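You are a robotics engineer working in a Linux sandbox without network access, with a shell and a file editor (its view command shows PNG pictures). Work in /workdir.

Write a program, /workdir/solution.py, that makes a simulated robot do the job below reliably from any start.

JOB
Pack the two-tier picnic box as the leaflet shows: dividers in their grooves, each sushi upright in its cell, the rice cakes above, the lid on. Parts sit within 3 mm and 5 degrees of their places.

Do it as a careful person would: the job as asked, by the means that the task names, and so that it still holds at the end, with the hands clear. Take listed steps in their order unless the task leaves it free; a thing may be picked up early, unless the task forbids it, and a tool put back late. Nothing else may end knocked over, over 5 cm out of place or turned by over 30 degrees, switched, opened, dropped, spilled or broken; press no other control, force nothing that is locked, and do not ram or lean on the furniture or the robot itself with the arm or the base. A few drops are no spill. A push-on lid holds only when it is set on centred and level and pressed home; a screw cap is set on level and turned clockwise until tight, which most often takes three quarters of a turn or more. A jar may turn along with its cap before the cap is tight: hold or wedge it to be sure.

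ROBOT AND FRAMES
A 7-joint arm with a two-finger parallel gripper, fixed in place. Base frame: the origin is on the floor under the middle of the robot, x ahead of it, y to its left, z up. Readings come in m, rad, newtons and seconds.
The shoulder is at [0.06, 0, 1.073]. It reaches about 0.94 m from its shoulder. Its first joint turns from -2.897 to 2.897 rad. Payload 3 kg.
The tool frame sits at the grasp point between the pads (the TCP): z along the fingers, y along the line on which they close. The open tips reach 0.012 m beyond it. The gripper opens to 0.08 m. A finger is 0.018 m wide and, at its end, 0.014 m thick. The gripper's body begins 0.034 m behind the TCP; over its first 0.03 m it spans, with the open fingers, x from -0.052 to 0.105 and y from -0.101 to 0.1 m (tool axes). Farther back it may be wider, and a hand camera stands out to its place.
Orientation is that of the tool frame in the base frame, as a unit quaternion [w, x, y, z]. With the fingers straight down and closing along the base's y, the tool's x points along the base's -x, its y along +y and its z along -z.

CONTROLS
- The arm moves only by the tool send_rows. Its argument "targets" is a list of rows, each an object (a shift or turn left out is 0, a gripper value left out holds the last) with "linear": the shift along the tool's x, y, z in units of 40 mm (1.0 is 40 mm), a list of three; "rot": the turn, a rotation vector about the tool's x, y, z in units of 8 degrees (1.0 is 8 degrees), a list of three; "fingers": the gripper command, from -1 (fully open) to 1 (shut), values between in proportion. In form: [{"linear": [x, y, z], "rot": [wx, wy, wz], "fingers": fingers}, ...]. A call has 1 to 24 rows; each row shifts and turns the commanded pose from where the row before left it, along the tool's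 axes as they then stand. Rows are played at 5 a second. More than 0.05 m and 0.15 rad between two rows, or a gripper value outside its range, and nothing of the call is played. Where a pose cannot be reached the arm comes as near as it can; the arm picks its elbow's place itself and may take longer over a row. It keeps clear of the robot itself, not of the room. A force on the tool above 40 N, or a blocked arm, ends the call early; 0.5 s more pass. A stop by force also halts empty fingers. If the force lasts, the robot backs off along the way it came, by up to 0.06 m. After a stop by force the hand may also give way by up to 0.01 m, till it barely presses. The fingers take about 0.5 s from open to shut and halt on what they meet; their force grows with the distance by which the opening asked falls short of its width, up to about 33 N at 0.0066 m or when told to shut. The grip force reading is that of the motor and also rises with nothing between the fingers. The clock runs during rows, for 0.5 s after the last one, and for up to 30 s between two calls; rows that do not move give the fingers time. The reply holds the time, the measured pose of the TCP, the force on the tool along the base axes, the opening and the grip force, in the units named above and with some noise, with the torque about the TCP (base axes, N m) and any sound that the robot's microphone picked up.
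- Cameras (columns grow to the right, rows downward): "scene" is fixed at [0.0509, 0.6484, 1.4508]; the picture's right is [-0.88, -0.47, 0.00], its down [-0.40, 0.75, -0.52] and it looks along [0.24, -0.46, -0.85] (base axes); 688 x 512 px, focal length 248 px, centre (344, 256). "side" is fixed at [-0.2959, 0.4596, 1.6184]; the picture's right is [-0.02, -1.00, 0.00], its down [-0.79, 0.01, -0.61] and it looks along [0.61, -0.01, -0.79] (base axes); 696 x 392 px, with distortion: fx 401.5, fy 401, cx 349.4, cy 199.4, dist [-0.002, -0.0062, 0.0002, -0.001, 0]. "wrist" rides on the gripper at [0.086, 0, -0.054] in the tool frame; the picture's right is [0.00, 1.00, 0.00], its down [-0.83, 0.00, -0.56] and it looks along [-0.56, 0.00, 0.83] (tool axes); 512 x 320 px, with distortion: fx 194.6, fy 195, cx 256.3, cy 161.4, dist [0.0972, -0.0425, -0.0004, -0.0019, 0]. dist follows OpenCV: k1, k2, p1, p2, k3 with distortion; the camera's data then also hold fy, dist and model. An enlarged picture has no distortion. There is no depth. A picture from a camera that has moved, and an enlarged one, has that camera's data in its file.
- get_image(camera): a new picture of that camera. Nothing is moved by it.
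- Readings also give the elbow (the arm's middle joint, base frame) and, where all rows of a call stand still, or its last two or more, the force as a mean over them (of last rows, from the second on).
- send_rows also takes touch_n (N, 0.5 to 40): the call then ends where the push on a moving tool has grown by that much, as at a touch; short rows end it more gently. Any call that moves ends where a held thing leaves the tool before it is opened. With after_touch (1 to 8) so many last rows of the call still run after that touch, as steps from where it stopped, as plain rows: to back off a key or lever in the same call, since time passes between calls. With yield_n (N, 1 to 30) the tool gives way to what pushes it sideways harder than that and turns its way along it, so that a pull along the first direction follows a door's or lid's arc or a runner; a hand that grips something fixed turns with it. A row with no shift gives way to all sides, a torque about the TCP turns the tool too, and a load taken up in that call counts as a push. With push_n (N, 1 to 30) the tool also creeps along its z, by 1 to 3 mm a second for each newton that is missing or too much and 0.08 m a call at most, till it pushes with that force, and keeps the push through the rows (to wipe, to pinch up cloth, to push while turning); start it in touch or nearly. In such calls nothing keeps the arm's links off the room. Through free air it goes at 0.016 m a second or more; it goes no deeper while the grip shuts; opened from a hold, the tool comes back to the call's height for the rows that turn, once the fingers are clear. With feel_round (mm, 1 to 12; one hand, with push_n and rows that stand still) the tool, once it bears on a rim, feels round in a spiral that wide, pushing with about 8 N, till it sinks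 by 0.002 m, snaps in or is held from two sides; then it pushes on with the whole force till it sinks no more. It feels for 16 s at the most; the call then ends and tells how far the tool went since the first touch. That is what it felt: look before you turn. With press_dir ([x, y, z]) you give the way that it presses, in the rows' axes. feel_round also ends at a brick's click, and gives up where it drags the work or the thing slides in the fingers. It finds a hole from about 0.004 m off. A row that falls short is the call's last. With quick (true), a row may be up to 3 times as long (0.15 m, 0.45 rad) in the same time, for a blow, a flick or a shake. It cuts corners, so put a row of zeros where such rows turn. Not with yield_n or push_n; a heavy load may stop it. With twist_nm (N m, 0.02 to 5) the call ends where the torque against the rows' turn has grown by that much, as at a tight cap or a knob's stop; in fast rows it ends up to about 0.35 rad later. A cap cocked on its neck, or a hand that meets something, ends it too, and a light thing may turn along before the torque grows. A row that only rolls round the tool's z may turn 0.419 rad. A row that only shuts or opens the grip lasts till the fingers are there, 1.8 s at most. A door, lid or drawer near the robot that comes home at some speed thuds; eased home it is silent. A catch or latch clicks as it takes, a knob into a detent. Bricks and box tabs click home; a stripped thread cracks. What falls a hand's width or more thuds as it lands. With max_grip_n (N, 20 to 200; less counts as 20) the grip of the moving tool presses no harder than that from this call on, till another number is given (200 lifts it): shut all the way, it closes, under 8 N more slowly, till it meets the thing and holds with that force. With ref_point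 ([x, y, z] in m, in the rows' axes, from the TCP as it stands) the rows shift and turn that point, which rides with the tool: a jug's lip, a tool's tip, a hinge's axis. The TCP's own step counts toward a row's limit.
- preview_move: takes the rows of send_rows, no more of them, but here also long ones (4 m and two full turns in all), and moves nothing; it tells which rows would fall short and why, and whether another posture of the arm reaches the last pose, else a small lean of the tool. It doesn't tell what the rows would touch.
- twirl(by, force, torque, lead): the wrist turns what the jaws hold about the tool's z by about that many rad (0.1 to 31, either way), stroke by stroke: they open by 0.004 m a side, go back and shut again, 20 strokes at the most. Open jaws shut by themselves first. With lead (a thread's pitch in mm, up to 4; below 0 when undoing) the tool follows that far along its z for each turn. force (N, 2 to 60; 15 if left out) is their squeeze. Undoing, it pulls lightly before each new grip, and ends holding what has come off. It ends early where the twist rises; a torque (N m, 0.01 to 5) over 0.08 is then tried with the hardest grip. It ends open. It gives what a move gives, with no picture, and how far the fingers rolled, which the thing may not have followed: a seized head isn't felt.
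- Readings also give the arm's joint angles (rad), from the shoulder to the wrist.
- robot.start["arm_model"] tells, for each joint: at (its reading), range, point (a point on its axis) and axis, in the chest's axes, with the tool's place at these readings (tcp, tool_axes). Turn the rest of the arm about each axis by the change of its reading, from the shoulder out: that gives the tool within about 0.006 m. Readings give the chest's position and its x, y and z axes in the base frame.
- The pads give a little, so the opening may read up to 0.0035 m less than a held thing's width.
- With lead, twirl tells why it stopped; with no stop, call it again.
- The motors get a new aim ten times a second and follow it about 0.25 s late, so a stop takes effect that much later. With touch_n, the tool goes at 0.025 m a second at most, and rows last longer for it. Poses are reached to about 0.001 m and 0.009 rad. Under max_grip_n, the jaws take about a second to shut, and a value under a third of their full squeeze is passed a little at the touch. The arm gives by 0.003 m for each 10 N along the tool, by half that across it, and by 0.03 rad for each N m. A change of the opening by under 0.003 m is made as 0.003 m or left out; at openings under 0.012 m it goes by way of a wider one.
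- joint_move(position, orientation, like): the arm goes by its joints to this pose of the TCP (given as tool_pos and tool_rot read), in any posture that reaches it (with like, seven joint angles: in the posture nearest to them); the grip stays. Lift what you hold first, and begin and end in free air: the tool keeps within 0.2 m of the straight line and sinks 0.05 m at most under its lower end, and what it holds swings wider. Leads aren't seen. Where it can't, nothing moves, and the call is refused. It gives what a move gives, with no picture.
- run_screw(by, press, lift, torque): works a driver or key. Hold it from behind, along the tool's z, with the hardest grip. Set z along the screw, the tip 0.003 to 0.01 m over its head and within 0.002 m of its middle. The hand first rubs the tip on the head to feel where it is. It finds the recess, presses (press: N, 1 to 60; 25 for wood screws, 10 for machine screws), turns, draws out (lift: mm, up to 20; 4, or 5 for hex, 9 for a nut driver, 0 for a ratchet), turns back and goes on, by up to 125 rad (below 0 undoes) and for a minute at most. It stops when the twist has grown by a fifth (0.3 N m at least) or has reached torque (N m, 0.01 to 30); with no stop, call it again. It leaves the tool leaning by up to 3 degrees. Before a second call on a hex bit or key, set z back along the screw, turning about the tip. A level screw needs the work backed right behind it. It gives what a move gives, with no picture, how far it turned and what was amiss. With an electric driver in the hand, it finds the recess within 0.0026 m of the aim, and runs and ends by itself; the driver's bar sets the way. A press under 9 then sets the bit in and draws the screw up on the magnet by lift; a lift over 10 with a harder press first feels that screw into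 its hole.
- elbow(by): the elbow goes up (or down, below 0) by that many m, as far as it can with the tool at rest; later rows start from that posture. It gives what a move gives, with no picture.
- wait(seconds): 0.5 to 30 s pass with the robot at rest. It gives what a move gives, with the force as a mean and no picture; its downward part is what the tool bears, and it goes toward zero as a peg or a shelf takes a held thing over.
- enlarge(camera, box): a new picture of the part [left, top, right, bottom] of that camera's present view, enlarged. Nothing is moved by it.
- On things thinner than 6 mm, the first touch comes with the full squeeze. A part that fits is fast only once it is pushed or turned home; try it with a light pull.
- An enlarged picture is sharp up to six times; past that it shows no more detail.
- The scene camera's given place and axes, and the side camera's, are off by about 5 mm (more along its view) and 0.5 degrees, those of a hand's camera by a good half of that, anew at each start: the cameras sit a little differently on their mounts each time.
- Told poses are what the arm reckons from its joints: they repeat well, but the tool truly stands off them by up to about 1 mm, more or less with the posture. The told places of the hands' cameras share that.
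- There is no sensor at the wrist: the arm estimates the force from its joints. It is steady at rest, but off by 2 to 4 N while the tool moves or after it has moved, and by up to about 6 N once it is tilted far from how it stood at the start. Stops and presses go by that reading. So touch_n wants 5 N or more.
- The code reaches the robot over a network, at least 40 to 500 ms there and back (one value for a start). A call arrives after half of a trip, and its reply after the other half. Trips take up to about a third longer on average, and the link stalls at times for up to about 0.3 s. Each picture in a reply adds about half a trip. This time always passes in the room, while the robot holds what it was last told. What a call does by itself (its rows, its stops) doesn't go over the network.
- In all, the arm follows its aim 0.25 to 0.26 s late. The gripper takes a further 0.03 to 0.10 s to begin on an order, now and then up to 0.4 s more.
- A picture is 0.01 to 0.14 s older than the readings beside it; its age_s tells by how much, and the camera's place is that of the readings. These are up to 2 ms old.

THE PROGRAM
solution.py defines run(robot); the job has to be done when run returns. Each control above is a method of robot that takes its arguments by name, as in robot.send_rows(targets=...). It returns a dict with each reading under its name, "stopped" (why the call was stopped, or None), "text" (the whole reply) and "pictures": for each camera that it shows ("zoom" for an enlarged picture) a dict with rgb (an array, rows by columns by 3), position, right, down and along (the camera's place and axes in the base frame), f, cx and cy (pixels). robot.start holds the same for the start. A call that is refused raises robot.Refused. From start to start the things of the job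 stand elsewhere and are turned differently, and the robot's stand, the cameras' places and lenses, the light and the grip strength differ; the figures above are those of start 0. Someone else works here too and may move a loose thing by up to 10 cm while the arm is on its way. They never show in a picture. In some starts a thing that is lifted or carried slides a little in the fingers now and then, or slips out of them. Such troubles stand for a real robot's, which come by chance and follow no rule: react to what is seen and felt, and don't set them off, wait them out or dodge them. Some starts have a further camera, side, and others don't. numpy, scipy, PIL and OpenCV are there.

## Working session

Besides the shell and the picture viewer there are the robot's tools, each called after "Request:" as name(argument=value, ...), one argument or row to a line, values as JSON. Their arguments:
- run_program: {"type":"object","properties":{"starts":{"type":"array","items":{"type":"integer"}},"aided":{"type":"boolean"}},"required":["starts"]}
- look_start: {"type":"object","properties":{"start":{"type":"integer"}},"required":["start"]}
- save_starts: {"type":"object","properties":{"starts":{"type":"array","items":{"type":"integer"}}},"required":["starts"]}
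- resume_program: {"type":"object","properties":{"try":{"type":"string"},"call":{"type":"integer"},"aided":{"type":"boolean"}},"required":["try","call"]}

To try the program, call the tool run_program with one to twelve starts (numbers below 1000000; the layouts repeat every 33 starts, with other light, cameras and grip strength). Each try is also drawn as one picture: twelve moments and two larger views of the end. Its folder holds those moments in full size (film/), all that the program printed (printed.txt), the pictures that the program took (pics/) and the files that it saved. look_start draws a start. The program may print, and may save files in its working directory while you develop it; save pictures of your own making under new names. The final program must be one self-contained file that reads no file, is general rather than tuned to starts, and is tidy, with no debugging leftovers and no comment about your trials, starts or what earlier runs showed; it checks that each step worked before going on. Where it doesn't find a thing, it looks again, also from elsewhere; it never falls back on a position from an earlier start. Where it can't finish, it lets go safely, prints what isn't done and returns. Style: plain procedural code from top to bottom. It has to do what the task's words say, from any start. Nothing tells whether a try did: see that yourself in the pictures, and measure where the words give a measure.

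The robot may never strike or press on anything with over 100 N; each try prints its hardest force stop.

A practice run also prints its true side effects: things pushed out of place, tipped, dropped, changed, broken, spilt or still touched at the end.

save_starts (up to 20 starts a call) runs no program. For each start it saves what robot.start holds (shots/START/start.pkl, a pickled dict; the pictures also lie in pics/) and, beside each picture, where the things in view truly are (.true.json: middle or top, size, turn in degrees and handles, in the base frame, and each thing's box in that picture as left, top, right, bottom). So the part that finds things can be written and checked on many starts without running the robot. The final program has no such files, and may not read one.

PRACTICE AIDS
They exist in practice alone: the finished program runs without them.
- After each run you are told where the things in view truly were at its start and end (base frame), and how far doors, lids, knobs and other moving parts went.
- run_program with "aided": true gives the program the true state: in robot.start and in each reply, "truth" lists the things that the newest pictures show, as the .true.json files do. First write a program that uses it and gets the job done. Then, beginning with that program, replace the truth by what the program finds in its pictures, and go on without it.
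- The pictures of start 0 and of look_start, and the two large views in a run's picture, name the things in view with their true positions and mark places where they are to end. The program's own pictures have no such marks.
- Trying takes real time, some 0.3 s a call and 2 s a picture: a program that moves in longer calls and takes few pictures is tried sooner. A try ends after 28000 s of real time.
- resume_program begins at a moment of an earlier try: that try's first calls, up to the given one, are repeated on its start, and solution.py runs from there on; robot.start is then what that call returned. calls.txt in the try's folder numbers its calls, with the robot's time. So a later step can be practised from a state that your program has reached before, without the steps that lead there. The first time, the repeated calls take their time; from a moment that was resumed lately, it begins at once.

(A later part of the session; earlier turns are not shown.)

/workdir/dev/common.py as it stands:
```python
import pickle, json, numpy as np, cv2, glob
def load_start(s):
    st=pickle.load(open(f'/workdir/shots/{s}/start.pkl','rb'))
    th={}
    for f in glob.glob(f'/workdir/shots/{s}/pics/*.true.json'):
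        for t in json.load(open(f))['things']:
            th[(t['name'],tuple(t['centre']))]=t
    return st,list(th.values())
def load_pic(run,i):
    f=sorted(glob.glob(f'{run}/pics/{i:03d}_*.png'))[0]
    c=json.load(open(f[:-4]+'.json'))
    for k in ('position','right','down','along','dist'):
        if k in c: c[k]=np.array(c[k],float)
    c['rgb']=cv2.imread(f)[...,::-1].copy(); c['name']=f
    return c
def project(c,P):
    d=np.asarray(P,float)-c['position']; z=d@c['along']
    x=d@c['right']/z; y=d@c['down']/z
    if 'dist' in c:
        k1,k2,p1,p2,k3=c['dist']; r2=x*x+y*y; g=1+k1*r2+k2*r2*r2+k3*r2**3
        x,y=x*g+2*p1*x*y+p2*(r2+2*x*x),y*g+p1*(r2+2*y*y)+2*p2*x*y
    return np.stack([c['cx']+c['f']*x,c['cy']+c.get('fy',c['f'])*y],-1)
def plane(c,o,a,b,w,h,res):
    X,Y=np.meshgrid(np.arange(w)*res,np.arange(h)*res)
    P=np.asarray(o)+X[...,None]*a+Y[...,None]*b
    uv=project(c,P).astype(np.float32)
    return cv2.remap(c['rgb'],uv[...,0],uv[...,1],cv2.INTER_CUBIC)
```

```bash
cd /workdir && cat dev/p1.py; cat tmp/loc.py; cat tmp/t30.py
```

```text
"""Packs the two-tier picnic box in the order of its leaflet, guided by the wrist camera."""
from dataclasses import dataclass
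from itertools import combinations, product
from types import SimpleNamespace

import cv2
import numpy as np
from scipy.ndimage import binary_closing, gaussian_filter1d, label, map_coordinates, minimum_filter1d
from scipy.signal import find_peaks
from scipy.spatial.transform import Rotation

MM = 0.001
DEG = np.pi / 180
UP = np.array([0.0, 0.0, 1.0])

# The arm and the hand.
DOWN = np.diag([-1.0, 1.0, -1.0])
WRIST_BACK, WRIST_ASIDE, WRIST_RADIUS = 0.207, 0.088, 0.068
WRIST_NEAR, WRIST_FAR = 0.225, 0.711
TWIST_MIN, TWIST_MAX = -102 * DEG, 192 * DEG
FULL_OPENING = 0.08

# What is known of the robot and the table at present.
now = SimpleNamespace()


class Trouble(Exception):
    """A step has not worked."""


# ---------------------------------------------------------------- geometry

def turn(vector):
    return Rotation.from_rotvec(vector).as_matrix()


def turn_vector(matrix):
    return Rotation.from_matrix(matrix).as_rotvec()


def spin(angle):
    c, s = np.cos(angle), np.sin(angle)
    return np.array([[c, -s, 0.0], [s, c, 0.0], [0.0, 0.0, 1.0]])


def unit(vector):
    return vector / np.maximum(np.linalg.norm(vector, axis=-1, keepdims=True), 1e-12)


def length(vector):
    return float(np.linalg.norm(vector))


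def bearing(vector):
    return float(np.arctan2(vector[1], vector[0]))


def wrap(angle, period=2 * np.pi):
    return (angle + period / 2) % period - period / 2


def angle_between(a, b):
    return float(np.arctan2(length(np.cross(a, b)), np.dot(a, b)))


def shortest_turn(a, b):
    """The turn vector that takes the direction a to the direction b."""
    return unit(np.cross(a, b) + [1e-12, 0, 0]) * angle_between(a, b)


def pose(position, rotation):
    matrix = np.eye(4)
    matrix[:3, :3], matrix[:3, 3] = rotation, position
    return matrix


def apply(matrix, points):
    return np.asarray(points, float) @ matrix[:3, :3].T + matrix[:3, 3]


def inverse(matrix):
    return pose(-matrix[:3, :3].T @ matrix[:3, 3], matrix[:3, :3].T)


def raised(matrix, height):
    return pose(matrix[:3, 3] + height * UP, matrix[:3, :3])


def nudged(matrix, change):
    """A pose shifted and turned along its own axes by six numbers."""
    return matrix @ pose(change[:3], turn(change[3:6]))


def hand(heading, lean=0.0):
    """Fingers down, the camera looking toward heading; a lean points the fingers that way too."""
    return spin(heading) @ DOWN @ turn([0.0, -lean, 0.0])


# ---------------------------------------------------------------- moving the arm

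def keep(reply):
    """Note the readings of a reply and return why its call was stopped, if it was."""
    w, x, y, z = reply['tool_rot']
    now.tool = pose(reply['tool_pos'], Rotation.from_quat([x, y, z, w]).as_matrix())
    now.opening, now.squeeze = reply['opening'], reply['gripper_force']
    now.force, now.joints = np.array(reply['ft_force']), np.array(reply['joint angles'])
    return reply['stopped']


def hand_boxes(opening):
    """The hand as boxes (low and high corner), mirrored in the tool's y; the first four are a finger."""
    gap = opening / 2 / MM
    return np.array([
        [[-9, gap, -6], [9, gap + 14, 12]],
        [[-10.5, gap, -13], [10.5, gap + 17.5, -6]],
        [[-10.5, gap, -18], [10.5, gap + 21, -13]],
        [[-10.5, gap, -34], [10.5, gap + 24.5, -18]],
        [[-32, -102, -105], [32, 102, -34]],
        [[-53, -18, -100], [0, 18, -48]],
        [[0, -17, -80], [106, 17, -35]],
        [[-50, -50, -270], [50, 50, -100]]]) * MM


def wrist_state(tools):
    """For tool poses: the wrist's distance from the shoulder, the hand's twist, and the wrist's place."""
    x, z = tools[..., :3, 0], tools[..., :3, 2]
    out = tools[..., :3, 3] - WRIST_BACK * z - now.shoulder
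    aside = unit(out - z * np.sum(out * z, -1, keepdims=True))
    twist = np.arctan2(np.sum(np.cross(aside, x) * z, -1), -np.sum(aside * x, -1))
    middle = (TWIST_MIN + TWIST_MAX) / 2
    wrist = out - WRIST_ASIDE * aside
    return np.linalg.norm(wrist, axis=-1), middle + wrap(twist - middle), now.shoulder + wrist


def within_reach(tool):
    """The pose, moved toward or away from the robot as far as the arm needs."""
    tool = tool.copy()
    for _ in range(4):
        distance = wrist_state(tool)[0]
        excess = distance - np.clip(distance, WRIST_NEAR, WRIST_FAR)
        tool[:2, 3] -= 1.05 * excess * unit((tool[:3, 3] - now.shoulder)[:2])
    return tool


def line(start, end, step=0.045):
    """Poses from start to end, a row apart; the hand turns the way that its last joint allows."""
    tilts, headings = [], []
    for tool in (start, end):
        tilts.append(shortest_turn(-UP, tool[:3, 2]))
        heading = bearing(-turn(-tilts[-1]) @ tool[:3, 0])
        nearly = bearing(tool[:3, 3] - now.shoulder) + wrist_state(tool)[1]
        headings.append(nearly + wrap(heading - nearly))
    swing = abs(headings[1] - headings[0]) + length(tilts[1] - tilts[0])
    count = max(1, int(np.ceil(max(length(end[:3, 3] - start[:3, 3]) / step, swing / 0.14))))
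    shares = np.arange(1, count + 1) / count
    if count > 1:
        shares = np.r_[0.4 / count, 0.4 / count + shares * (1 - 0.8 / count), 1.0]
    return [pose(start[:3, 3] + s * (end[:3, 3] - start[:3, 3]),
                 turn(tilts[0] + s * (tilts[1] - tilts[0]))
                 @ hand(headings[0] + s * (headings[1] - headings[0]))) for s in shares]


def finger_command(opening):
    return float(np.clip(1 - 2 * opening / FULL_OPENING, -1, 1))


def follow(tools, opening=None, **options):
    """Send the tool through these poses. Returns why it stopped early, or None."""
    rows, last = [], now.tool
    for tool in tools:
        change = inverse(last) @ tool
        shift, swing = change[:3, 3], turn_vector(change[:3, :3])
        parts = max(1, int(np.ceil(max(length(shift) / 0.049, length(swing) / 0.148))))
        for done in range(parts):
            along = turn(-swing * done / parts) @ shift / parts
            rows.append({'linear': (along / 0.04).tolist(), 'rot': (swing / parts / (8 * DEG)).tolist()})
        last = tool
    if opening is not None:
        rows[0]['fingers'] = finger_command(opening)
    for first in range(0, len(rows), 24):
        stopped = keep(now.robot.send_rows(targets=rows[first:first + 24], **options))
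        if stopped:
            return stopped
    return None


def miss(tool):
    """How far the tool is from a pose, in m and in rad."""
    change = inverse(now.tool) @ tool
    return length(change[:3, 3]), length(turn_vector(change[:3, :3]))


def settle(tool, near=0.5 * MM, square=0.5 * DEG, tries=3):
    """Correct what the joints' friction leaves of a move."""
    for _ in range(tries):
        distance, angle = miss(tool)
        if distance < near and angle < square:
            break
        stopped = follow(line(now.tool, tool, 0.02))
        if stopped:
            return stopped
    return None


def set_opening(opening):
    return keep(now.robot.send_rows(targets=[{'fingers': finger_command(opening)}]))
def skin(kind):
    """Patches of a thing's surface about its middle: their places, outward normals times area, and colours."""
    patches = []
    if kind in FOOD:
        colour, radius, shape = FOOD[kind]
        profile, waist = SHAPES[shape]
        ring = np.array([(0, 0), *profile, (profile[-1][0], 0)]) * MM
        walked = np.r_[0, np.cumsum(np.linalg.norm(np.diff(ring, axis=0), axis=1))]
        stops = np.column_stack([np.interp(np.linspace(0, walked[-1], 23), walked, axis) for axis in ring.T])
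        for row, (low, high) in enumerate(zip(stops, stops[1:])):
            (z, r), (dz, dr) = (low + high) / 2, high - low
            if shape == 'roll':
                shade = 'black' if z < waist * MM - 0.2 * MM or r > ROLL_RICE else 'white' if r > radius else colour
            else:
                shade = colour if z > waist * MM or shape == 'cake' and z < 0.2 * MM else 'white'
            count = int(3 + r / MM * 0.8)
            for way in circle(1.0, 0.0, count=count)[0] @ spin(row):
                patches.append((r * way + z * UP, (dz * way - dr * UP) * 2 * np.pi * r / count, shade))
    else:
        boxes = [(slab([DIVIDER_LENGTH[kind] / 2, DIVIDER_THICKNESS / 2], 0, DIVIDER_HEIGHT), (18, 1, 5), 'gold')] if kind != 'lid' else [
            (slab(TIER_HALF, 3 * MM, LID_TOP), (10, 9, 1), 'black'), (slab(HANDLE_HALF, LID_TOP, HANDLE_TOP), (6, 2, 2), 'red')]
        for box, counts, shade in boxes:
            size = box[-1] - box[0]
            for cell, axis, side in product(product(*map(range, counts)), range(3), (0, 1)):
                if cell[axis] == side * (counts[axis] - 1):
                    point, normal = box[0] + (np.array(cell) + 0.5) * size / counts, np.zeros(3)
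                    point[axis], normal[axis] = box[-side][axis], (2 * side - 1) * np.prod(np.delete(size / counts, axis))
                    patches.append((point, normal * (8 if shade == 'red' else 1), shade))
    points, normals, shades = map(np.array, zip(*patches))
    return points - extent(kind).mean(0), normals / np.linalg.norm(normals, axis=1).sum() * 4, shades


def unexplained(picture, thing):
    """A mask of the picture without the other things that could be taken for this one, or hide it."""
    mask = np.ones_like(picture.open_view)
    for tier in sorted(set(things(*TIERS)) - {thing}, key=lambda tier: tier.place[2, 3]):
        if thing.kind != 'lid' and thing.kind not in DIVIDER_LENGTH:
            cover(picture, apply(tier.place, hull(tier.kind, MM)), mask, 0)
            cover(picture, apply(tier.place, slab(TIER_INNER_HALF, TIER_HEIGHT, TIER_HEIGHT)), mask, 1)
    for other in now.things:
        if other is not thing and other.kind not in TIERS and not covered(other):
            shapes = LID_MARKS if other.kind == 'lid' else [hull(other.kind, 1.5 * MM)]
            for points in shapes:
                cover(picture, apply(other.place, points), mask, 0)
    if len(now.leaflet):
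        cover(picture, now.leaflet[now.leaflet[:, 2] > now.table + 0.025], mask, 0)
    return mask & picture.open_view

LID_MARKS = [slab(HANDLE_HALF, LID_TOP, HANDLE_TOP)] + [circle(r * MM, LID_TOP)[0] + np.array([x, y, 0]) * side * MM for x, y, r in ((-61, 47, 24), (-25, 56, 14), (-70, 6, 14)) for side in (1, -1)]
def covered(thing): return False

def locate(thing, pictures, reach):
    """The pose, within reach of the last one, in which a thing best accounts for the colours in the pictures."""
    points, normals, shades = skin(thing.kind)
    colours, layer = np.unique(shades, return_inverse=True)
    chance, middle, maps, seeds = np.random.default_rng(0), centre(thing), [], []
    for picture in pictures:
        mask, scale = unexplained(picture, thing), picture.focal[0] / length(middle - camera(picture)[:3, 3])
        matches = [likeness(picture, colour) for colour in colours]
        size = (0.12 if thing.kind == 'lid' else 0.022) * scale
        layers = [(match * (1.3 - gaussian_filter(match, size, truncate=2)) - 0.3) * mask for match in matches]
        maps.append(np.pad(np.stack(layers), ((0, 0), (1, 1), (1, 1))))
        weights = np.maximum(np.max(layers, 0), 0).ravel().astype(float) ** 2 + 1e-6
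        rows, columns = np.divmod(chance.choice(weights.size, 20000, p=weights / weights.sum()), picture.size[0])
        seeds.append(onto_level(picture, np.c_[columns, rows], now.table + 0.11 * chance.random((20000, 1)) ** 2))

    def merits(middles, turns):
        total = 0
        for picture, layers in zip(pictures, maps):
            spots = project(picture, middles[:, None] + points @ turns.transpose(0, 2, 1))[0]
            columns, rows = np.clip(spots + 1.5, 0, picture.size + 1).astype(int).T
            sight = np.einsum('nij,ni->nj', turns, camera(picture)[:3, 3] - middles)
            facing = np.maximum(unit(sight) @ normals.T, 0)
            total = total + np.sum(layers[layer, rows.T, columns.T] * facing, 1) / len(pictures)
        low = middles[:, 2] + (turns[:, 2] @ points.T).min(1)
        return total - 40 * np.maximum(0, now.table - MM - low) - (np.linalg.norm((middles - middle)[:, :2], axis=1) > reach)

    seeds = np.vstack(seeds)
    seeds = seeds[np.linalg.norm((seeds - middle)[:, :2], axis=1) < reach + np.abs(points).max()]
    middles = chance.permutation(np.vstack([seeds, [middle]]))[:6000]
    angles = chance.uniform(-np.pi, np.pi, (len(middles), 3)) * [1, 0.06 * (thing.kind not in FOOD), 0.2 if thing.kind == 'lid' else 1]
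    turns = Rotation.from_euler('ZYX', angles).as_matrix()
    nimble = 1 / np.maximum(np.linalg.norm(np.abs(points).max(0) * (1 - np.eye(3)), axis=1), 0.018)
    for step in np.geomspace(7, 0.4, 14) * MM:
        best = np.argsort(-merits(middles, turns))[:int(10 + 30 * step / MM)]
        best = np.resize(best, 900)
        steps = step * (np.arange(900) > 10 + 30 * step / MM)[:, None] * chance.random((900, 1)) ** 0.5
        middles = middles[best] + steps * chance.normal(size=(900, 3))
        turns = turns[best] @ turn(1.5 * steps * nimble * chance.normal(size=(900, 3)))
    return pose(middles[0] - turns[0] @ extent(thing.kind).mean(0), turns[0]), float(merits(middles[:1], turns[:1])[0])
from scipy.ndimage import gaussian_filter
import sys; sys.path.insert(0,'/workdir/dev')
import off; from off import *
exec(open('/workdir/tmp/loc.py').read(), vars(off)); locate=off.locate; skin=off.skin
def drawskin(im,p,kind,place):
    pts,n,sh=skin(kind); pts=apply(place,pts+extent(kind).mean(0)); n=n@place[:3,:3].T
    for u,v,s in zip(project(p,pts)[0],np.sum(n*(camera(p)[:3,3]-pts),1),sh):
        if v>0 and abs(u).max()<2000: cv2.circle(im,tuple(np.round(u).astype(int)),0,(255,255,0) if s in('white','black') else (255,0,0),-1)
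ims=[]
for run in sys.argv[1:]:
    R=load_recs(run)
    for r in R:
        if r['tag']!='drop': continue
        P=pics_of(r); th=Thing(r['kind'],r['start']); now.things=[Thing(k,p) for k,p,h in r['things']]+[th]
        t=time.time(); place,m=locate(th,P,0.25); e=err(r,place)
        print(run[-2:],P[0].n,r['kind'],f'{m:.2f} tilt {tilt(place)/DEG:.0f} z {(apply(place,extent(th.kind).mean(0))[2]-now.table)*1e3:.0f}', '' if e is None else f"{np.round(e[0])} {e[1]['tilt']}", f'{time.time()-t:.1f}s')
        th.place=place; row=[]
        for p in P:
            im=show(p); drawskin(im,p,th.kind,place); u=np.clip(project(p,centre(th))[0],0,p.size).astype(int); w=50 if th.kind in FOOD else 130
            row.append(cv2.resize(np.pad(im,((w,w),(w,w),(0,0)))[u[1]:u[1]+2*w,u[0]:u[0]+2*w],(150,150)))
        ims.append(caption(np.hstack(row),f"{run[-2:]} {P[0].n} {r['kind']} {m:.2f}"))
sheet(ims,5)
```

```bash
cd /workdir && cat dev/p3.py; cat dev/dbg.py dev/inj.py dev/off.py
```

```text
# ---------------------------------------------------------------- the tiers

TIER_HALF, TIER_INNER_HALF = np.array([95, 83]) * MM, np.array([90, 78]) * MM
TIER_RED_HALF = np.array([90.7, 78.95]) * MM
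TIER_HEIGHT, TIER_RED_TOP, TIER_FLOOR, TIER_PITCH = 50 * MM, 49.5 * MM, 8 * MM, 47 * MM
RIB_TOP, LONG_GROOVE, SHORT_GROOVE = 32 * MM, 26 * MM, 30 * MM
LEVEL = np.array([30 * MM, 30 * MM, 30 * MM, 0, 0, 20 * DEG])


def tier_edges(eye):
    return rectangle(TIER_RED_HALF, TIER_RED_TOP, 'redness')


def spot_tiers(picture):
    """Rough poses of open tiers: red level rectangles, their distance told by their size."""
    origin, places = camera(picture)[:3, 3], []
    mask = cv2.morphologyEx((likeness(picture, 'red') > 0.5).astype(np.uint8), cv2.MORPH_OPEN, np.ones((3, 3)))
    for outline, whole in blobs(picture, mask, 300):
        flat = (onto_level(picture, outline, origin[2] - 1) - origin)[:, :2].astype(np.float32)
        middle, sides, angle = cv2.minAreaRect(flat)
        scale = np.sqrt(4 * TIER_RED_HALF.prod() / (sides[0] * sides[1]))
        filled = cv2.contourArea(flat) / (sides[0] * sides[1])
        if filled > 0.85 and 1.04 < max(sides) / min(sides) < 1.28 and scale < 1.1:
            foot = origin + scale * np.r_[middle, -1] - TIER_RED_TOP * UP
            place = pose(foot, spin(angle * DEG + (sides[1] > sides[0]) * np.pi / 2))
            place, share = fit([picture], tier_edges, place, LEVEL, np.array([8, 4, 2]) * MM * max(1, scale / 0.3))
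            if share > 0.7:
                places.append(place)
    return places


def grooves(picture, place):
    """Above zero where the walls of a tier show the lower tier's grooves rather than the upper's."""
    eye, contrasts = apply(inverse(place), camera(picture)[:3, 3]), {True: [], False: []}
    for axis, side in ((0, 1), (0, -1), (1, 1), (1, -1)):
        if side * eye[axis] < TIER_INNER_HALF[axis] - 0.04:
            for along in np.array([-1, 0, 1]) * (LONG_GROOVE, SHORT_GROOVE)[axis]:
                points = np.full((25, 3), 24 * MM)
                points[:, axis] = side * (TIER_INNER_HALF[axis] - MM)
                points[:, 1 - axis] = along + np.linspace(-9, 9, 25) * MM
                points = apply(place, points)
                if in_view(picture, points).all():
                    shade = np.log(sample(picture.rgb[..., 0], project(picture, points)[0]) + 0.05)
                    contrasts[bool(along)].append(np.ptp(shade - gaussian_filter1d(shade, 6)))
    return np.mean(contrasts[True] or [0]) - np.mean(contrasts[False] or [0])


# ---------------------------------------------------------------- the lid, the dividers and the leaflet

LID_TOP, HANDLE_TOP = 10 * MM, 28 * MM
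HANDLE_HALF = np.array([30, 7]) * MM
DIVIDER_LENGTH = {'long': 179 * MM, 'short': 155 * MM, 'plain': 155 * MM}
DIVIDER_HEIGHT, DIVIDER_THICKNESS, RACK_FLOOR = 23.6 * MM, 3.5 * MM, 4 * MM
LEAFLET_SIZE = np.array([420, 297]) * MM


def slab(half, low, high):
    return corners([*-np.asarray(half), low], [*half, high])


def bevelled(half, low, high, cut):
    return np.vstack([slab(half, low, high - cut), slab(half - cut, low, high)])


def lid_edges(eye):
    return [silhouette(bevelled(TIER_HALF - 0.5 * MM, 4.7 * MM, LID_TOP, 2.2 * MM), eye, 'darkness', 4 * MM),
            silhouette(bevelled(HANDLE_HALF, 10.7 * MM, HANDLE_TOP, 1.5 * MM), eye, 'redness', 1.5 * MM)]


def spot_lids(picture, foot):
    """Poses of lids that stand at this height: a red handle on a dark plate."""
    places = []
    for outline, whole in blobs(picture, likeness(picture, 'red') > 0.5, 25):
        flat = onto_level(picture, outline, foot + 21 * MM)[:, :2].astype(np.float32)
        middle, sides, angle = cv2.minAreaRect(flat)
        if whole and 45 * MM < max(sides) < 90 * MM and 8 * MM < min(sides) < 45 * MM:
            start = pose([*middle, foot], spin(angle * DEG + (sides[1] > sides[0]) * np.pi / 2))
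            if sample(likeness(picture, 'black'), project(picture, apply(start, circle(0.05, LID_TOP)[0]))[0]).mean() > 0.4:
                tries = [fit([picture], lid_edges, nudged(start, [0, 0, 0, 0, 0, twist * DEG]), LEVEL * [1, 1, 0, 1, 1, 1],
                             np.array([14, 8, 4, 2]) * MM) for twist in (0, -12, 12)]
                place, share = max(tries, key=lambda result: result[1])
                if share > 0.6:
                    places.append(place)
    return places


def divider_body(kind):
    half, cut = DIVIDER_LENGTH[kind] / 2, 2 * MM
    return np.vstack([slab([half, DIVIDER_THICKNESS / 2], cut, DIVIDER_HEIGHT - cut),
                      slab([half - cut, DIVIDER_THICKNESS / 2], 0, DIVIDER_HEIGHT)])


def divider_model(kind):
    return lambda eye: [silhouette(divider_body(kind), eye, 'yellowness', 1.2 * MM)]


def spot_rack(picture):
    """The middle and direction of the largest group of golden strips, with its area; or None."""
    step, height = 2 * MM, now.table + 22 * MM
    grid = np.mgrid[-0.45:0.45:step, -0.45:0.45:step].transpose(1, 2, 0) + picture.tool[:2, 3]
    spots = project(picture, np.dstack([grid, np.full(grid.shape[:2], height)]))[0]
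    gold = sample(likeness(picture, 'gold') * (picture.hsv[..., 1] > 0.48) * picture.open_view, spots)
    groups = cv2.morphologyEx((gold > 0.5).astype(np.uint8), cv2.MORPH_CLOSE, np.ones((11, 11)))
    best = None
    for outline in cv2.findContours(groups, cv2.RETR_EXTERNAL, cv2.CHAIN_APPROX_NONE)[0]:
        inside = cv2.drawContours(np.zeros_like(groups), [outline], 0, 1, -1) > 0
        area, sides = inside.sum() * step ** 2, np.array(cv2.minAreaRect(outline)[1]) * step
        if area > 0.002 and 0.13 < sides.max() < 0.28:
            across = np.gradient(cv2.GaussianBlur(gold, (0, 0), 1))
            stripes = (across[0] + 1j * across[1])[inside] ** 2
            merit = abs(stripes.sum())
            if merit > 0.4 * np.abs(stripes).sum() and (best is None or merit > best[0]):
                best = merit, pose([*grid[inside].mean(0), now.table + RACK_FLOOR], spin(np.angle(stripes.sum()) / 2 + np.pi / 2))
    return best


def yellow_at(picture, place, x, y, z):
    """How yellow a picture is at points given in a pose's frame."""
    points = apply(place, np.stack(np.broadcast_arrays(x, y, z), -1))
    return sample(likeness(picture, 'yellowness'), project(picture, points)[0])


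def spot_dividers(picture, rack):
    """The dividers that stand side by side around this pose, as (long or short, pose)."""
    steps, found = np.arange(-120, 121) * MM, []
    tops = yellow_at(picture, rack, steps, steps[:, None], DIVIDER_HEIGHT)
    across = gaussian_filter1d(np.median(tops[:, 70:-70], 1), 1.5)
    for row in find_peaks(across, distance=18, prominence=0.3 * np.ptp(across))[0]:
        along = tops[row - 1:row + 2].max(0)
        golden = label(binary_closing(along > 0.6 * np.median(along[70:-70]), np.ones(9)))[0]
        strip = steps[golden == golden[len(steps) // 2]]
        kind = min(('long', 'short'), key=lambda kind: abs(DIVIDER_LENGTH[kind] - np.ptp(strip)))
        place, share = fit([picture], divider_model(kind), nudged(rack, [strip.mean(), steps[row], 0, 0, 0, 0]),
                           [10 * MM, 10 * MM, 0, 0, 0, 5 * DEG], np.array([5, 3, 1.5]) * MM)
        if share > 0.4 and abs(DIVIDER_LENGTH[kind] - np.ptp(strip)) < 10 * MM:
            found.append((kind, place))
    return found


def notches(picture, place):
    """From 0 to about 1: how plainly a short divider's side shows the notches in its lower edge."""
    sides, face = np.array([-1, 1]), np.sign(apply(inverse(place), camera(picture)[:3, 3])[1]) * DIVIDER_THICKNESS / 2
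    shade = yellow_at(picture, place, sides * (LONG_GROOVE + np.arange(-9, 10)[:, None] * MM), face, 5 * MM)
    return 1 - np.mean(shade[5:-5].min(0) / np.maximum(np.median(shade, 0), 0.05))


def spot_leaflet(pictures):
    """Points all over the leaflet, from the print that several pictures share; or None."""
    finder, marks, points = cv2.SIFT_create(contrastThreshold=0.02), [], []
    for picture in pictures:
        grey = np.clip(picture.rgb.mean(2) * 150, 0, 255).astype(np.uint8)
        keys, looks = finder.detectAndCompute(grey, picture.open_view)
        if len(keys) > 2:
            marks.append((camera(picture)[:3, 3], rays(picture, [key.pt for key in keys]), looks))
    for (a, ways_a, looks_a), (b, ways_b, looks_b) in combinations(marks, 2):
        for first, second in cv2.BFMatcher().knnMatch(looks_a, looks_b, k=2):
            way_a, way_b = ways_a[first.queryIdx], ways_b[first.trainIdx]
            if first.distance < 0.85 * second.distance and way_a @ way_b < 0.99:
                s, t = np.linalg.lstsq(np.column_stack([way_a, -way_b]), b - a, rcond=None)[0]
                point = a + s * way_a
                if length(point - b - t * way_b) < 3 * MM and 0.1 < s < 0.7 and 0.02 < point[2] - now.table < 0.3:
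                    points.append(point)
    points, best, chance = np.array(points), [], np.random.default_rng(0)
    for _ in range(600 if len(points) > 10 else 0):
        a, b, c = points[chance.choice(len(points), 3, replace=False)]
        normal = unit(np.cross(b - a, c - a))
        near = points[np.abs((points - a) @ normal) < 3 * MM]
        if 0.2 < abs(normal[2]) < 0.75 and len(near) > len(best):
            best = near
    if len(best) < 12:
        return None
    middle = best.mean(0)
    normal = np.linalg.svd(best - middle)[2][2]
    across = unit(np.cross(UP, normal))
    upward = unit(UP - normal * normal[2])
    foot = middle - upward * (middle[2] - now.table) / upward[2]
    seen = np.clip((best - foot) @ across, -LEAFLET_SIZE[0], LEAFLET_SIZE[0])
    sides = min(seen.max() - LEAFLET_SIZE[0], seen.min()), max(seen.min() + LEAFLET_SIZE[0], seen.max())
    u, v = np.meshgrid(np.arange(*sides, 8 * MM), np.arange(0, LEAFLET_SIZE[1] + 12 * MM, 8 * MM))
    return foot + u.reshape(-1, 1) * across + v.reshape(-1, 1) * upward


# ======== debug hooks (not part of the final program)
import time as _time, pickle as _pickle, traceback as _tb
np.set_printoptions(precision=1, suppress=True, linewidth=200)
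_LOG = open('log.txt', 'w'); _S = SimpleNamespace(t=0, call=0, pic=0, truth=[], depth=0, recs=[], raw=None)
def _log(*a):
    print(f'[{_S.t:6.1f} c{_S.call} p{_S.pic}]' + ' ' * _S.depth, *a, file=_LOG, flush=True)
def _ps(T): return f"{np.round(T[:3,3]*1000,1)} y{np.degrees(bearing(T[:3,0])):.1f} t{np.degrees(angle_between(T[:3,2],UP)):.1f}"
_NAMES = dict(lower='lower', upper='upper', lid='lid', long='long', short='short', plain='plain', tuna='tuna', salmon='salmon', egg='egg', cucumber='cucumber', plum='plum', pink='pink', green='green')
def _err(kind, place):
    c = apply(place, extent(kind).mean(0)); T = [t for t in _S.truth if _NAMES[kind] in t['name']]
    if not T: return ''
    t = min(T, key=lambda t: length(c - t['centre']))
    if length(c - t['centre']) > 0.15: return ''
    return f"ERR{(c - t['centre']) * 1e3} tilt{t['tilt']}" + ('' if kind in FOOD else f" dyaw{wrap(bearing(place[:3,0]) / DEG - t['yaw'], 180):.1f}")
class _Proxy:
    def __init__(s, r): s._r = r
    def __getattr__(s, n):
        f = getattr(s._r, n)
        if n in ('start', 'Refused'): return f
        def g(**k):
            r = f(**k); _S.call += 1; _S.t = r.get('time_s', _S.t)
            if n in ('get_image', 'enlarge'):
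                _S.pic += 1
                if 'truth' in r: _S.truth = r['truth']
            if n in ('elbow', 'joint_move'): _log('POSTURE', n, now.joints, np.array(r['joint angles']))
            if 'out of reach' in r.get('text', ''): _log('SHORT', r['text'].split('out of reach')[1][:130].replace('\n', ' '))
            if r.get('stopped'): _log('STOP', n, len(k.get('targets', [])), {a: b for a, b in k.items() if a != 'targets'}, r['stopped'][:110], 'F', np.array(r['ft_force']))
            for line_ in r.get('text', '').split('\n'):
                if 'sound' in line_.lower() or 'heard' in line_.lower(): _log('SOUND', line_[:120])
            return r
        return g
def _wrap(name, after=None, before=None):
    f = globals()[name]
    def g(*a, **k):
        if before: _log(name, before(*a, **k))
        _S.depth += 1; t0 = _time.process_time()
        try: r = f(*a, **k)
        except Trouble as e:
            _log(name, 'TROUBLE', e); raise
        finally: _S.depth -= 1
        if after: _log(name, '->', after(r, *a, **k), f'({_time.process_time() - t0:.1f}s)')
        return r
    globals()[name] = g
_develop = develop
def develop(raw, gains, on_hand):
    p = _develop(raw, gains, on_hand); p.raw = raw; p.n = _S.pic; return p
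def _rec(tag, pics, **k):
    _S.recs.append(dict(tag=tag, t=_S.t, pics=[dict(raw=p.raw, tool=p.tool, opening=p.opening, view=np.packbits(p.open_view), n=p.n) for p in pics], correction=now.correction, gains=now.gains, table=getattr(now, 'table', 0), truth=_S.truth, **k))
_fit = fit
def fit(pictures, model_, start, spread, reaches, pads=()):
    import sys
    r = _fit(pictures, model_, start, spread, reaches, pads); who = sys._getframe(1).f_code.co_name
    if who in _WATCH:
        L = sys._getframe(1).f_locals; th = L.get('thing') or (now.held if who == 'match_end' and spread[1] == 0 else None) or L.get('tier') or L.get('far')
        d = inverse(start) @ r[0]
        _log('fit', who, th.kind, f'share {r[1]:.2f} d{d[:3,3]*1e3} r{turn_vector(d[:3,:3])/DEG}', _err(th.kind, r[0]))
        _rec(who, pictures, kind=th.kind, start=start, place=r[0], share=r[1])
    return r
_WATCH = {'match_end', 'check_grip', 'pick', 'track', 'examine', 'calibrate', 'survey', 'inspect', 'refit', 'unmoved'}
def _ff(r, kind, pictures, middle):
    _rec('food', pictures, kind=kind, start=pose(middle, np.eye(3)), place=r[0], share=r[1]); return f'{kind} {r[1]:.2f} {_ps(r[0])} {_err(kind, r[0])}'
_wrap('fit_food', _ff)
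_wrap('survey', lambda r: f'table {now.table*1e3:.1f} leaflet {len(now.leaflet)} corr {now.correction[:3,3]*1e3} {turn_vector(now.correction[:3,:3])/DEG}\n' + '\n'.join(f'      {t.kind} {_ps(t.place)} d{length((centre(t)-now.shoulder)[:2]):.3f}' for t in now.things))
_wrap('find_dividers', lambda r: [t.kind for t in loose(*DIVIDER_LENGTH)])
_wrap('pack', None, lambda s: f'==================== {s}')
def _gs(g):
    z = g[:3, 2]; return f'lean {np.degrees(angle_between(z, -UP)):.0f} at {g[:3,3]*1e3}'
_wrap('plan', lambda r, *a: f'{r[0]:.1f} ' + (_gs(r[2].tool) + f' worldlean {np.degrees(angle_between((r[1] @ r[2].tool)[:3,2], -UP)):.0f}' if r[2] else ''))
_wrap('pick', lambda r, *a: f'opening {now.opening*1e3:.1f} squeeze {now.squeeze:.1f}')
_wrap('restage', None, lambda *a: '')
_wrap('square_up', None, lambda *a: ''); _wrap('put_away', None, lambda *a: '')
_wrap('notches', lambda r, *a: round(r, 2))
_wrap('search', lambda r, *a: r)
def _lg():
    _S.j3 = 0
    h = [t for t in things(*TIERS) if t is not now.held]; h = min(h, key=lambda t: length((carried() - t.place)[:3, 3] - 0.02 * UP))
    return f'{now.held.kind} rel {h.kind} {_ps(inverse(h.place) @ carried())} F{now.force} open {now.opening*1e3:.1f} sq {now.squeeze:.1f}'
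_wrap('let_go', None, _lg)
_wrap('inspect', lambda r, th, tg: f'{_ps(inverse(target_place(tg)) @ th.place)} share {_S.recs[-1]["share"]:.2f}'); _wrap('drag', None, lambda th, s, d: f'{apply(pose([0,0,0], th.host.place[:3,:3].T), s)*1e3} {d*1e3:.1f}'); _wrap('unmoved', lambda r, *a: r); _wrap('close_softly', lambda r, *a: f'{now.opening*1e3:.1f} {now.squeeze:.1f}')
_wrap('travel'); _wrap('set_down'); _wrap('examine')
_run = run
def run(robot):
    t0 = _time.time()
    try: _run(_Proxy(robot))
    except Exception: _log(_tb.format_exc()); print(_tb.format_exc()[-120:])
    _log('END real', round(_time.time() - t0), 'cpu', round(_time.process_time()))
    _pickle.dump(dict(recs=_S.recs, now={k: v for k, v in vars(now).items() if k in ('shoulder', 'table', 'mount', 'leaflet', 'rails')}), open('recs.pkl', 'wb'))

# ---- fault injection (practice only): let go of the load somewhere on its way
_INJ = SimpleNamespace(rng=None, rate={}, armed=None, left=99, after=None, count=0)
_follow, _pick = follow, pick
def pick(thing, place, grip, pictures):
    _INJ.rng = _INJ.rng or np.random.default_rng(int(abs(now.shoulder[2] + now.table_bearing) * 1e6) + _SEED)
    _INJ.armed = None; _pick(thing, place, grip, pictures)
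    group = 'food' if thing.kind in FOOD else 'div' if thing.kind in DIVIDER_LENGTH else thing.kind
    if _INJ.left and _INJ.rng.random() < _INJ.rate.get(group, 0) and not getattr(thing, 'was_dropped', 0):
        _INJ.armed = _INJ.rng.uniform(*_SPAN)
def follow(tools, opening=None, **options):
    if now.held is None or _INJ.armed is None or len(tools) < 5 or options: return _follow(tools, opening, **options)
    k = max(1, int(_INJ.armed * len(tools))); _INJ.armed = None; _INJ.left -= 1; _INJ.count += 1; was = now.opening; now.held.was_dropped = 1
    rows, last = [], now.tool
    for t in tools[:k + 3][:24]:
        c = inverse(last) @ t; s, w = c[:3, 3], turn_vector(c[:3, :3]); f = min(1, 0.049 / max(length(s), 1e-9), 0.148 / max(length(w), 1e-9))
        rows.append({'linear': (f * s / 0.04).tolist(), 'rot': (f * w / (8 * DEG)).tolist()}); last = t
    rows[min(k, len(rows) - 1)]['fingers'] = finger_command(was + 12 * MM)
    keep(now.robot.send_rows(targets=rows)); set_opening(was if now.held.kind in FOOD else 0)
    _log('EXP INJECT', now.held.kind, k, len(tools), _ps(carried()))
    return 'injected'
_SEED, _SPAN = 0, (0.1, 1.0)
# offline loader: from off import *
import glob as _g, pickle, sys, time
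exec(compile(''.join(open(f).read() for f in sorted(_g.glob('/workdir/dev/p[0-9].py'))),'sol','exec'))
from common import load_start, load_pic
np.set_printoptions(precision=4,suppress=True,linewidth=170)
now.correction=np.eye(4)
def load_cap(run):
    d=pickle.load(open(f'/workdir/runs/{run}/cap.pkl','rb')); now.correction=np.eye(4)
    now.gains=balance([d['log'][0]['pic']]); P=[]
    for l in d['log']:
        now.tool=l['tool']; now.opening=l['opening']; p=develop(l['pic'],now.gains,True); p.tag=l['tag']; P.append(p)
    return P,d['start']['truth'],d
def show(p,k=1):
    im=np.clip(p.rgb[...,::-1]*150,0,255).astype(np.uint8); im[p.open_view==0]//=2
    return cv2.resize(im,None,fx=k,fy=k,interpolation=cv2.INTER_CUBIC)
def draw(im,p,model,place,k=1,col=(255,255,0)):
    for pts,_,c in model(apply(inverse(place),camera(p)[:3,3])):
        if len(pts):
            for u in project(p,apply(place,pts))[0]:
                if abs(u).max()<3000: cv2.circle(im,tuple(np.round(((u+.5)*k-.5)*16).astype(int)),12,col,-1,cv2.LINE_AA,4)
    return im
def sheet(ims,cols,name='/workdir/tmp/m.png'):
    H=max(i.shape[0] for i in ims); W=max(i.shape[1] for i in ims); ims=[np.pad(i,((0,H-i.shape[0]),(0,W-i.shape[1]),(0,0))) for i in ims]
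    while len(ims)%cols: ims.append(ims[0]*0)
    cv2.imwrite(name,np.vstack([np.hstack(ims[i:i+cols]) for i in range(0,len(ims),cols)]))
def ps(T): return f"{np.round(T[:3,3]*1000,1)} yaw {np.degrees(bearing(T[:3,0])):.1f} tilt {np.degrees(angle_between(T[:3,2],UP)):.1f}"

def calib(P,th):
    C=[p for p in P if p.tag=='cal']; F=[p for p in P if p.tag=='fing' and p.opening>.05]
    for p in F: p.open_view[:]=1
    T=pose(np.array(th[0]['centre'])-0.025*UP,spin(th[0]['yaw']*DEG)); now.table=0.74
    return fit(C,tier_edges,T,LEVEL,np.array([8,5,3,2,1,1])*MM,F)
RUNS=[r[14:] for r in sorted(_g.glob('/workdir/runs/008*'))]

def load_recs(run):
    d=pickle.load(open(f'/workdir/runs/{run}/recs.pkl','rb')); vars(now).update(d['now']); return d['recs']
def pics_of(r):
    now.correction=r['correction']; now.table=r['table']; now.gains=r['gains']; P=[]
    for q in r['pics']:
        now.tool=q['tool']; now.opening=q['opening']; p=develop(q['raw'],r['gains'],True); p.n=q['n']
        p.open_view=np.unpackbits(q['view'])[:p.open_view.size].reshape(p.open_view.shape); P.append(p)
    return P
def caption(im,t): cv2.putText(im,t,(3,14),0,0.45,(0,255,255),1); return im
def err(r,place):
    k=r['kind']; c=apply(place,extent(k).mean(0)); T=[t for t in r['truth'] if k in t['name']]
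    if not T: return None
    t=min(T,key=lambda t:length(c-t['centre'])); return (c-t['centre'])*1e3, t
```

```bash
cd /workdir && cat dev/x14.py; cat dev/sm.py; ls dev runs* tries* 2>/dev/null | head -100; nproc
```

```text
def _tr(kind):
    return [t for t in _S.truth if kind in t['name']]
def _exp(robot):
    begin(robot); survey(); now.outline = [centre(t)[:2] for t in now.things]
    lid = things('lid')[0]; examine(lid)
    th = choose('short' if now.table_bearing > 0.3 else 'long'); tg = Target(things('lower')[0], pose([0, 0, 8 * MM], np.eye(3)))
    pics = examine(th); c, place, grip = plan(th, tg); pick(th, place, grip, pics); now.held = None; now.things.remove(th)
    follow(line(now.tool, raised(now.tool, 0.08))); have = True; s = -1
    heading = bearing(lid.place[:3, 0]); heading += np.pi * (not -90 * DEG < wrist_state(pose(lid.place[:3, 3], hand(heading)))[1] < 90 * DEG)
    frame = pose(lid.place[:3, 3] + LID_TOP * UP, spin(heading))
    def at(y, z, roll=0, off=0): return frame @ pose([0, s * y * MM, z * MM], turn([s * roll * DEG, 0, 0])) @ pose([0, s * off * MM, 12 * MM], hand(0))
    def state():
        take(); t = min(_tr('divider'), key=lambda t: length(np.array(t['centre']) - centre(lid))); l = _tr('lid')[0]
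        return (apply(inverse(frame), t['centre']) / MM)[1:] * [s, 1], t['tilt'], (apply(inverse(frame), l['centre']) / MM)[1] * s
    roll = 0
    press = 0
    for i, (lap, wide, shift) in enumerate([(9, 27, 3), (8, 27, 2), (7, 27, 1), (9, 27, 0)] * 3):
        if have:
            follow(line(now.tool, at(55, 35), 0.02) + line(at(55, 35), at(55, 0), 0.003), touch_n=8); set_opening(0.03)
            follow(line(now.tool, at(55, 20.5), 0.01) + line(at(55, 20.5), at(31, 20.5), 0.005) + line(at(31, 20.5), at(31, 50)))
        follow(line(now.tool, at(37, 100))); c, tl, ly = state(); frame = frame @ pose([0, s * ly * MM, 0], np.eye(3)); c, tl, ly = state(); _log('EXP ---- ', (lap, wide, shift))
        if abs(tl - 90) > 5 or c[0] < 0: break
        if c[0] - ly < 38:
            follow(line(now.tool, at(c[0] + 9, 30)), 0); follow(line(now.tool, at(c[0] + 9, 0), 0.004), touch_n=5)
            p = raised(now.tool, -1.2 * MM); q = pose(p[:3, 3] + frame[:3, 1] * s * 0.025, p[:3, :3]); follow([p, p] + line(p, q, 0.004) + line(q, at(37, 100))); c, tl, ly = state()
        follow(line(now.tool, at(c[0], 25)), 0.032); follow(line(now.tool, at(c[0], -3), 0.003), touch_n=6)
        z0 = (now.tool[2, 3] - at(0, 0)[2, 3]) / MM; follow([raised(now.tool, 1.2 * MM)]); set_opening(0)
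        if now.opening < 0.02: break
        follow(line(now.tool, raised(now.tool, 0.035), 0.01)); c, tl, ly = state(); 
        rest = at(ly + 7, 18 + z0 + 1.4 - press, -roll, 12 - lap - (c[0] - apply(inverse(frame), now.tool[:3, 3])[1] * s / MM))
        follow(line(now.tool, raised(rest, 0.012), 0.01) + line(raised(rest, 0.012), rest, 0.003)); settle(rest)
        set_opening(wide * MM); c, tl, ly = state(); _log('EXP open', c[0] - ly, tl)
        follow([pose(rest[:3, 3] + s * shift * MM * frame[:3, 1], rest[:3, :3])]); set_opening(0); set_opening(0); have = now.opening > MM
        follow(line(now.tool, raised(now.tool, 0.03), 0.015)); _log('EXP grip', now.opening * 1e3, state()[1])
_run = _exp
# sm.py RUN... : one line per placing
import sys,re
for run in sys.argv[1:]:
    print('##',run); out=''
    for l in open(f'/workdir/runs/{run}/log.txt'):
        b=l[l.index(']')+1:].strip() if l.startswith('[') else l.strip(); s=''
        if b.startswith('pack ='): print(re.sub(r'\s+',' ',out).replace('[ ','[')); out=re.search(r'c\d+ p\d+',l).group(0)+' '+b.split("'")[1]
        elif b.startswith('plan ->'): s='|'+re.sub(r' at .*worldlean','/',b[8:]).split('(')[0].replace('lean ','').replace('/ ','/') if out.count('|')<3 else ''
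        elif b.startswith('fit check_grip'): s='g'+re.search(r'share (\S+)',b).group(1)[1:]
        elif b.startswith('unmoved -> False'): s='MOVED'
        elif b.startswith('EXP offset'): s='off'+b[11:b.rindex(' ')]
        elif b.startswith('EXP'): s=b
        elif b.startswith('drag ['): s='drag'
        elif b.startswith(('restage','square_up','put_away','rescue','POSTURE','SHORT','SOUND')): s=b[:40]
        elif b.startswith('STOP') and 'touch' not in b: s=b[:70]
        elif b.startswith('let_go'): s='let'+re.search(r'\[.*?\]',b).group(0)
        elif b.startswith('inspect ->'): s='=>'+b[11:b.rindex(' ',0,b.index(' y')-2)]+'] '+b.split('share')[1].split()[0][1:]
        elif b.startswith('pack TROUBLE') or 'Traceback' in b: s='!! '+b[13:]
        if s: out+=' '+s
    print(re.sub(r'\s+',' ',out).replace('[ ','['))
dev:
ba.py
build.sh
cap.py
cap2.py
common.py
dbg.py
e1.py
e2.py
e3.py
ed.py
inj.py
lastpics.py
lib0.py
meas.py
mont.py
off.py
p1.py
p2.py
p3.py
p4.py
p5.py
p6.py
p7.py
sm.py
vr.py
x1.py
x10.py
x11.py
x12.py
x13.py
x14.py
x2.py
x3.py
x4.py
x5.py
x6.py
x7.py
x8.py
x9.py

runs:
002_start1
003_start1
004_start1
005_start16
006_start1
007_start12
007_start2
007_start7
008_start33
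008_start36
008_start37
008_start38
008_start39
008_start41
008_start43
008_start44
008_start46
008_start48
008_start49
008_start50
009_start1
009_start4
010_start1
010_start4
011_start1
011_start10
011_start4
011_start9
012_start1
012_start10
012_start4
012_start9
013_start12
013_start13
013_start37
013_start4
013_start42
013_start9
014_start0
014_start12
014_start16
014_start2
014_start3
014_start5
014_start6
014_start8
015_start16
015_start2
016_start37
016_start45
016_start46
017_start16
017_start2
017_start42
017_start46
018_start16
018_start2
018_start42
2
```

```bash
cd /workdir && ls runs | tail -32 | tr '\n' ' '; cat dev/x11.py; python3 tmp/t30.py 027_start13 027_start34 027_start37
```

```text
020_start16 020_start42 020_start6 020_start8 021_start13 021_start9 022_start13 022_start8 023_start37 023_start8 024_start13 024_start37 024_start8 025_start37 025_start8 026_start13 026_start8 027_start13 027_start34 027_start37 028_start34 029_start34 030_start34 031_start34 032_start34 033_start34 034_start34 035_start34 036_start34 036_start4 037_start34 037_start4 
_SPAN = (0.45, 1.0)
def _locate(th):
    views = []
    for tool in (now.tool, None):
        travel(viewpoint(centre(th), 0.24, 15 * DEG, earlier=views, but=[th]), FULL_OPENING); views.append(look())
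    _rec('drop', views, kind=th.kind, start=th.place, place=th.place, share=0, things=[(t.kind, t.place.copy(), t.host is not None) for t in now.things if t is not th])
    t = [t for t in _S.truth if th.kind in t['name']]
    _log('EXP fell', [(np.round(apply(inverse(things('lower')[0].place), x['centre']) * 1e3), x['tilt']) for x in t])
def _exp(robot):
    begin(robot); survey(); now.outline = [centre(t)[:2] for t in now.things]
    for i, step in enumerate(STEPS):
        _INJ.rate = {'food': float(i % 2 == 0 or i > 9), 'div': float(i == 14), 'lid': 1.0}
        try: pack(step)
        except Trouble as e:
            if now.held: let_go()
            lost = [t for t in now.things if getattr(t, 'was_dropped', 0) == 1]
            for th in lost:
                th.was_dropped = 2
                try: _locate(th)
                except Trouble: pass
                now.things.remove(th); STOCK[th.kind] = STOCK.get(th.kind, 1) - 1
_run = _exp
13 60 tuna 0.37 tilt 13 z 15 [115.  -8.  -1.] 127 0.7s
13 79 salmon 0.54 tilt 115 z 25 [-3. -3. -1.] 127 0.5s
13 106 cucumber 0.38 tilt 139 z 19 [ 39. 121.   4.] 0 0.6s
13 114 egg 0.47 tilt 125 z 16 [-205.   36.  -27.] 49 0.5s
13 122 egg 0.51 tilt 8 z 24 [-1.  1. -1.] 0 0.6s
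13 140 plain 0.82 tilt 92 z 6 [-1.  1. -8.] 90 0.5s
13 148 pink 0.29 tilt 13 z 74  0.6s
13 156 pink 0.39 tilt 13 z 18  0.7s
13 164 green 0.22 tilt 21 z 66  0.6s
13 172 green 0.34 tilt 1 z 15  0.6s
13 179 lid 0.43 tilt 9 z 38 [ 21. -11. -23.] 29 0.7s
34 60 tuna 0.61 tilt 20 z 22 [-1. -1. -3.] 0 0.5s
34 80 salmon 0.29 tilt 125 z 20 [331. -67.   3.] 16 0.5s
34 114 cucumber 0.33 tilt 143 z 19 [50. 39. -4.] 0 0.6s
34 122 egg 0.38 tilt 113 z 16 [ -4.  -6. -11.] 127 0.5s
34 130 egg 0.62 tilt 71 z 16 [-0. -1. -3.] 68 0.5s
34 144 plain 0.14 tilt 145 z 31 [ -30. -172.   10.] 7 0.5s
34 152 pink 0.22 tilt 52 z 76  0.6s
34 160 pink 0.27 tilt 21 z 99  0.8s
34 168 green 0.51 tilt 51 z 21  0.6s
34 176 green 0.51 tilt 37 z 20  0.6s
34 183 lid 0.39 tilt 21 z 56 [  0.   2. -11.] 32 0.8s
37 46 salmon 0.39 tilt 148 z 14 [-89.  22. -10.] 0 0.5s
37 61 plum 0.34 tilt 93 z 27  0.6s
37 77 cucumber 0.44 tilt 21 z 24 [-3.  0.  1.] 0 0.6s
37 85 egg 0.52 tilt 149 z 26 [-2. -1.  2.] 160 0.6s
37 93 egg 0.41 tilt 13 z 19 [ 2.  0. -4.] 0 0.5s
37 107 plain 0.17 tilt 27 z 78 [ -77. -232.  -13.] 16 0.5s
37 115 pink 0.61 tilt 3 z 15  0.6s
37 123 pink 0.59 tilt 6 z 15  0.6s
37 131 green 0.65 tilt 2 z 14  0.6s
37 139 green 0.47 tilt 9 z 16  0.7s
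37 146 lid 0.61 tilt 8 z 29 [  4.  -2. -14.] 0 0.8s
```

```bash
cd /workdir && grep -n "plum" runs/027_start13/log.txt | head; grep -n -A6 "'plum'" runs/027_start13/log.txt | cut -c1-150 | head -20; ls runs/027_start13/pics | head -3; ls runs/027_start13/pics | sed -n '160,185p' | tr '\n' ' '; cat dev/lastpics.py
```

```text
25:      plum [239.6 469.7 740. ] y0.0 t0.0 d0.503
185:[ 459.9 c288 p89] pack ==================== ('plum', 'lower', 0, 0, 8, 0)
186:[ 463.7 c290 p90]   examine TROUBLE the plum piece is not where it was
187:[ 463.7 c290 p90]  pack TROUBLE the plum piece is not where it was
185:[ 459.9 c288 p89] pack ==================== ('plum', 'lower', 0, 0, 8, 0)
186-[ 463.7 c290 p90]   examine TROUBLE the plum piece is not where it was
187-[ 463.7 c290 p90]  pack TROUBLE the plum piece is not where it was
188-[ 463.7 c290 p90] pack ==================== ('cucumber', 'lower', -60, 0, 8, 0)
189-[ 471.9 c295 p93]   fit_food -> cucumber 0.83 [348.2 239.2 740.2] y0.0 t0.0 ERR[-0.8  1.2  1. ] tilt0 (0.5s)
190-[ 471.9 c295 p93]  plan -> 2.3 lean 0 at [ 0.  0. 28.] worldlean 0 (0.1s)
191-[ 473.9 c297 p94]   fit pick cucumber share 0.83 d[-0. -0. -0.] r[ 0. -0. -0.] ERR[-0.8  1.2  1. ] tilt0
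000_scene.json
000_scene.png
000_side.json
285_zoom.png 288_zoom.json 288_zoom.png 291_wrist.json 291_wrist.png 293_wrist.json 293_wrist.png 295_wrist.json 295_wrist.png 296_zoom.json 296_zoom.png 299_zoom.json 299_zoom.png 302_zoom.json 302_zoom.png 313_zoom.json 313_zoom.png 316_wrist.json 316_wrist.png 317_zoom.json 317_zoom.png 327_zoom.json 327_zoom.png 328_zoom.json 328_zoom.png 330_wrist.json # lastpics.py RUN cols scale first last : raw program pictures by number
import sys,glob,cv2,numpy as np
run,cols,k,a,b=sys.argv[1],int(sys.argv[2]),float(sys.argv[3]),int(sys.argv[4]),int(sys.argv[5])
F=[f for f in sorted(glob.glob(f'/workdir/runs/{run}/pics/*.png'),key=lambda f:int(f.split('/')[-1].split('_')[0])) if '/000_' not in f]
ims=[]
for n in list(range(a,min(b,len(F))+1))+[int(x) for x in sys.argv[6:]]:
    im=cv2.resize(cv2.imread(F[n-1]),(int(512*k),int(320*k)),interpolation=cv2.INTER_AREA); cv2.putText(im,str(n),(3,14),0,0.45,(0,255,255),1); ims.append(im)
while len(ims)%cols: ims.append(ims[0]*0)
cv2.imwrite('/workdir/tmp/m.png',np.vstack([np.hstack(ims[i:i+cols]) for i in range(0,len(ims),cols)]))
```

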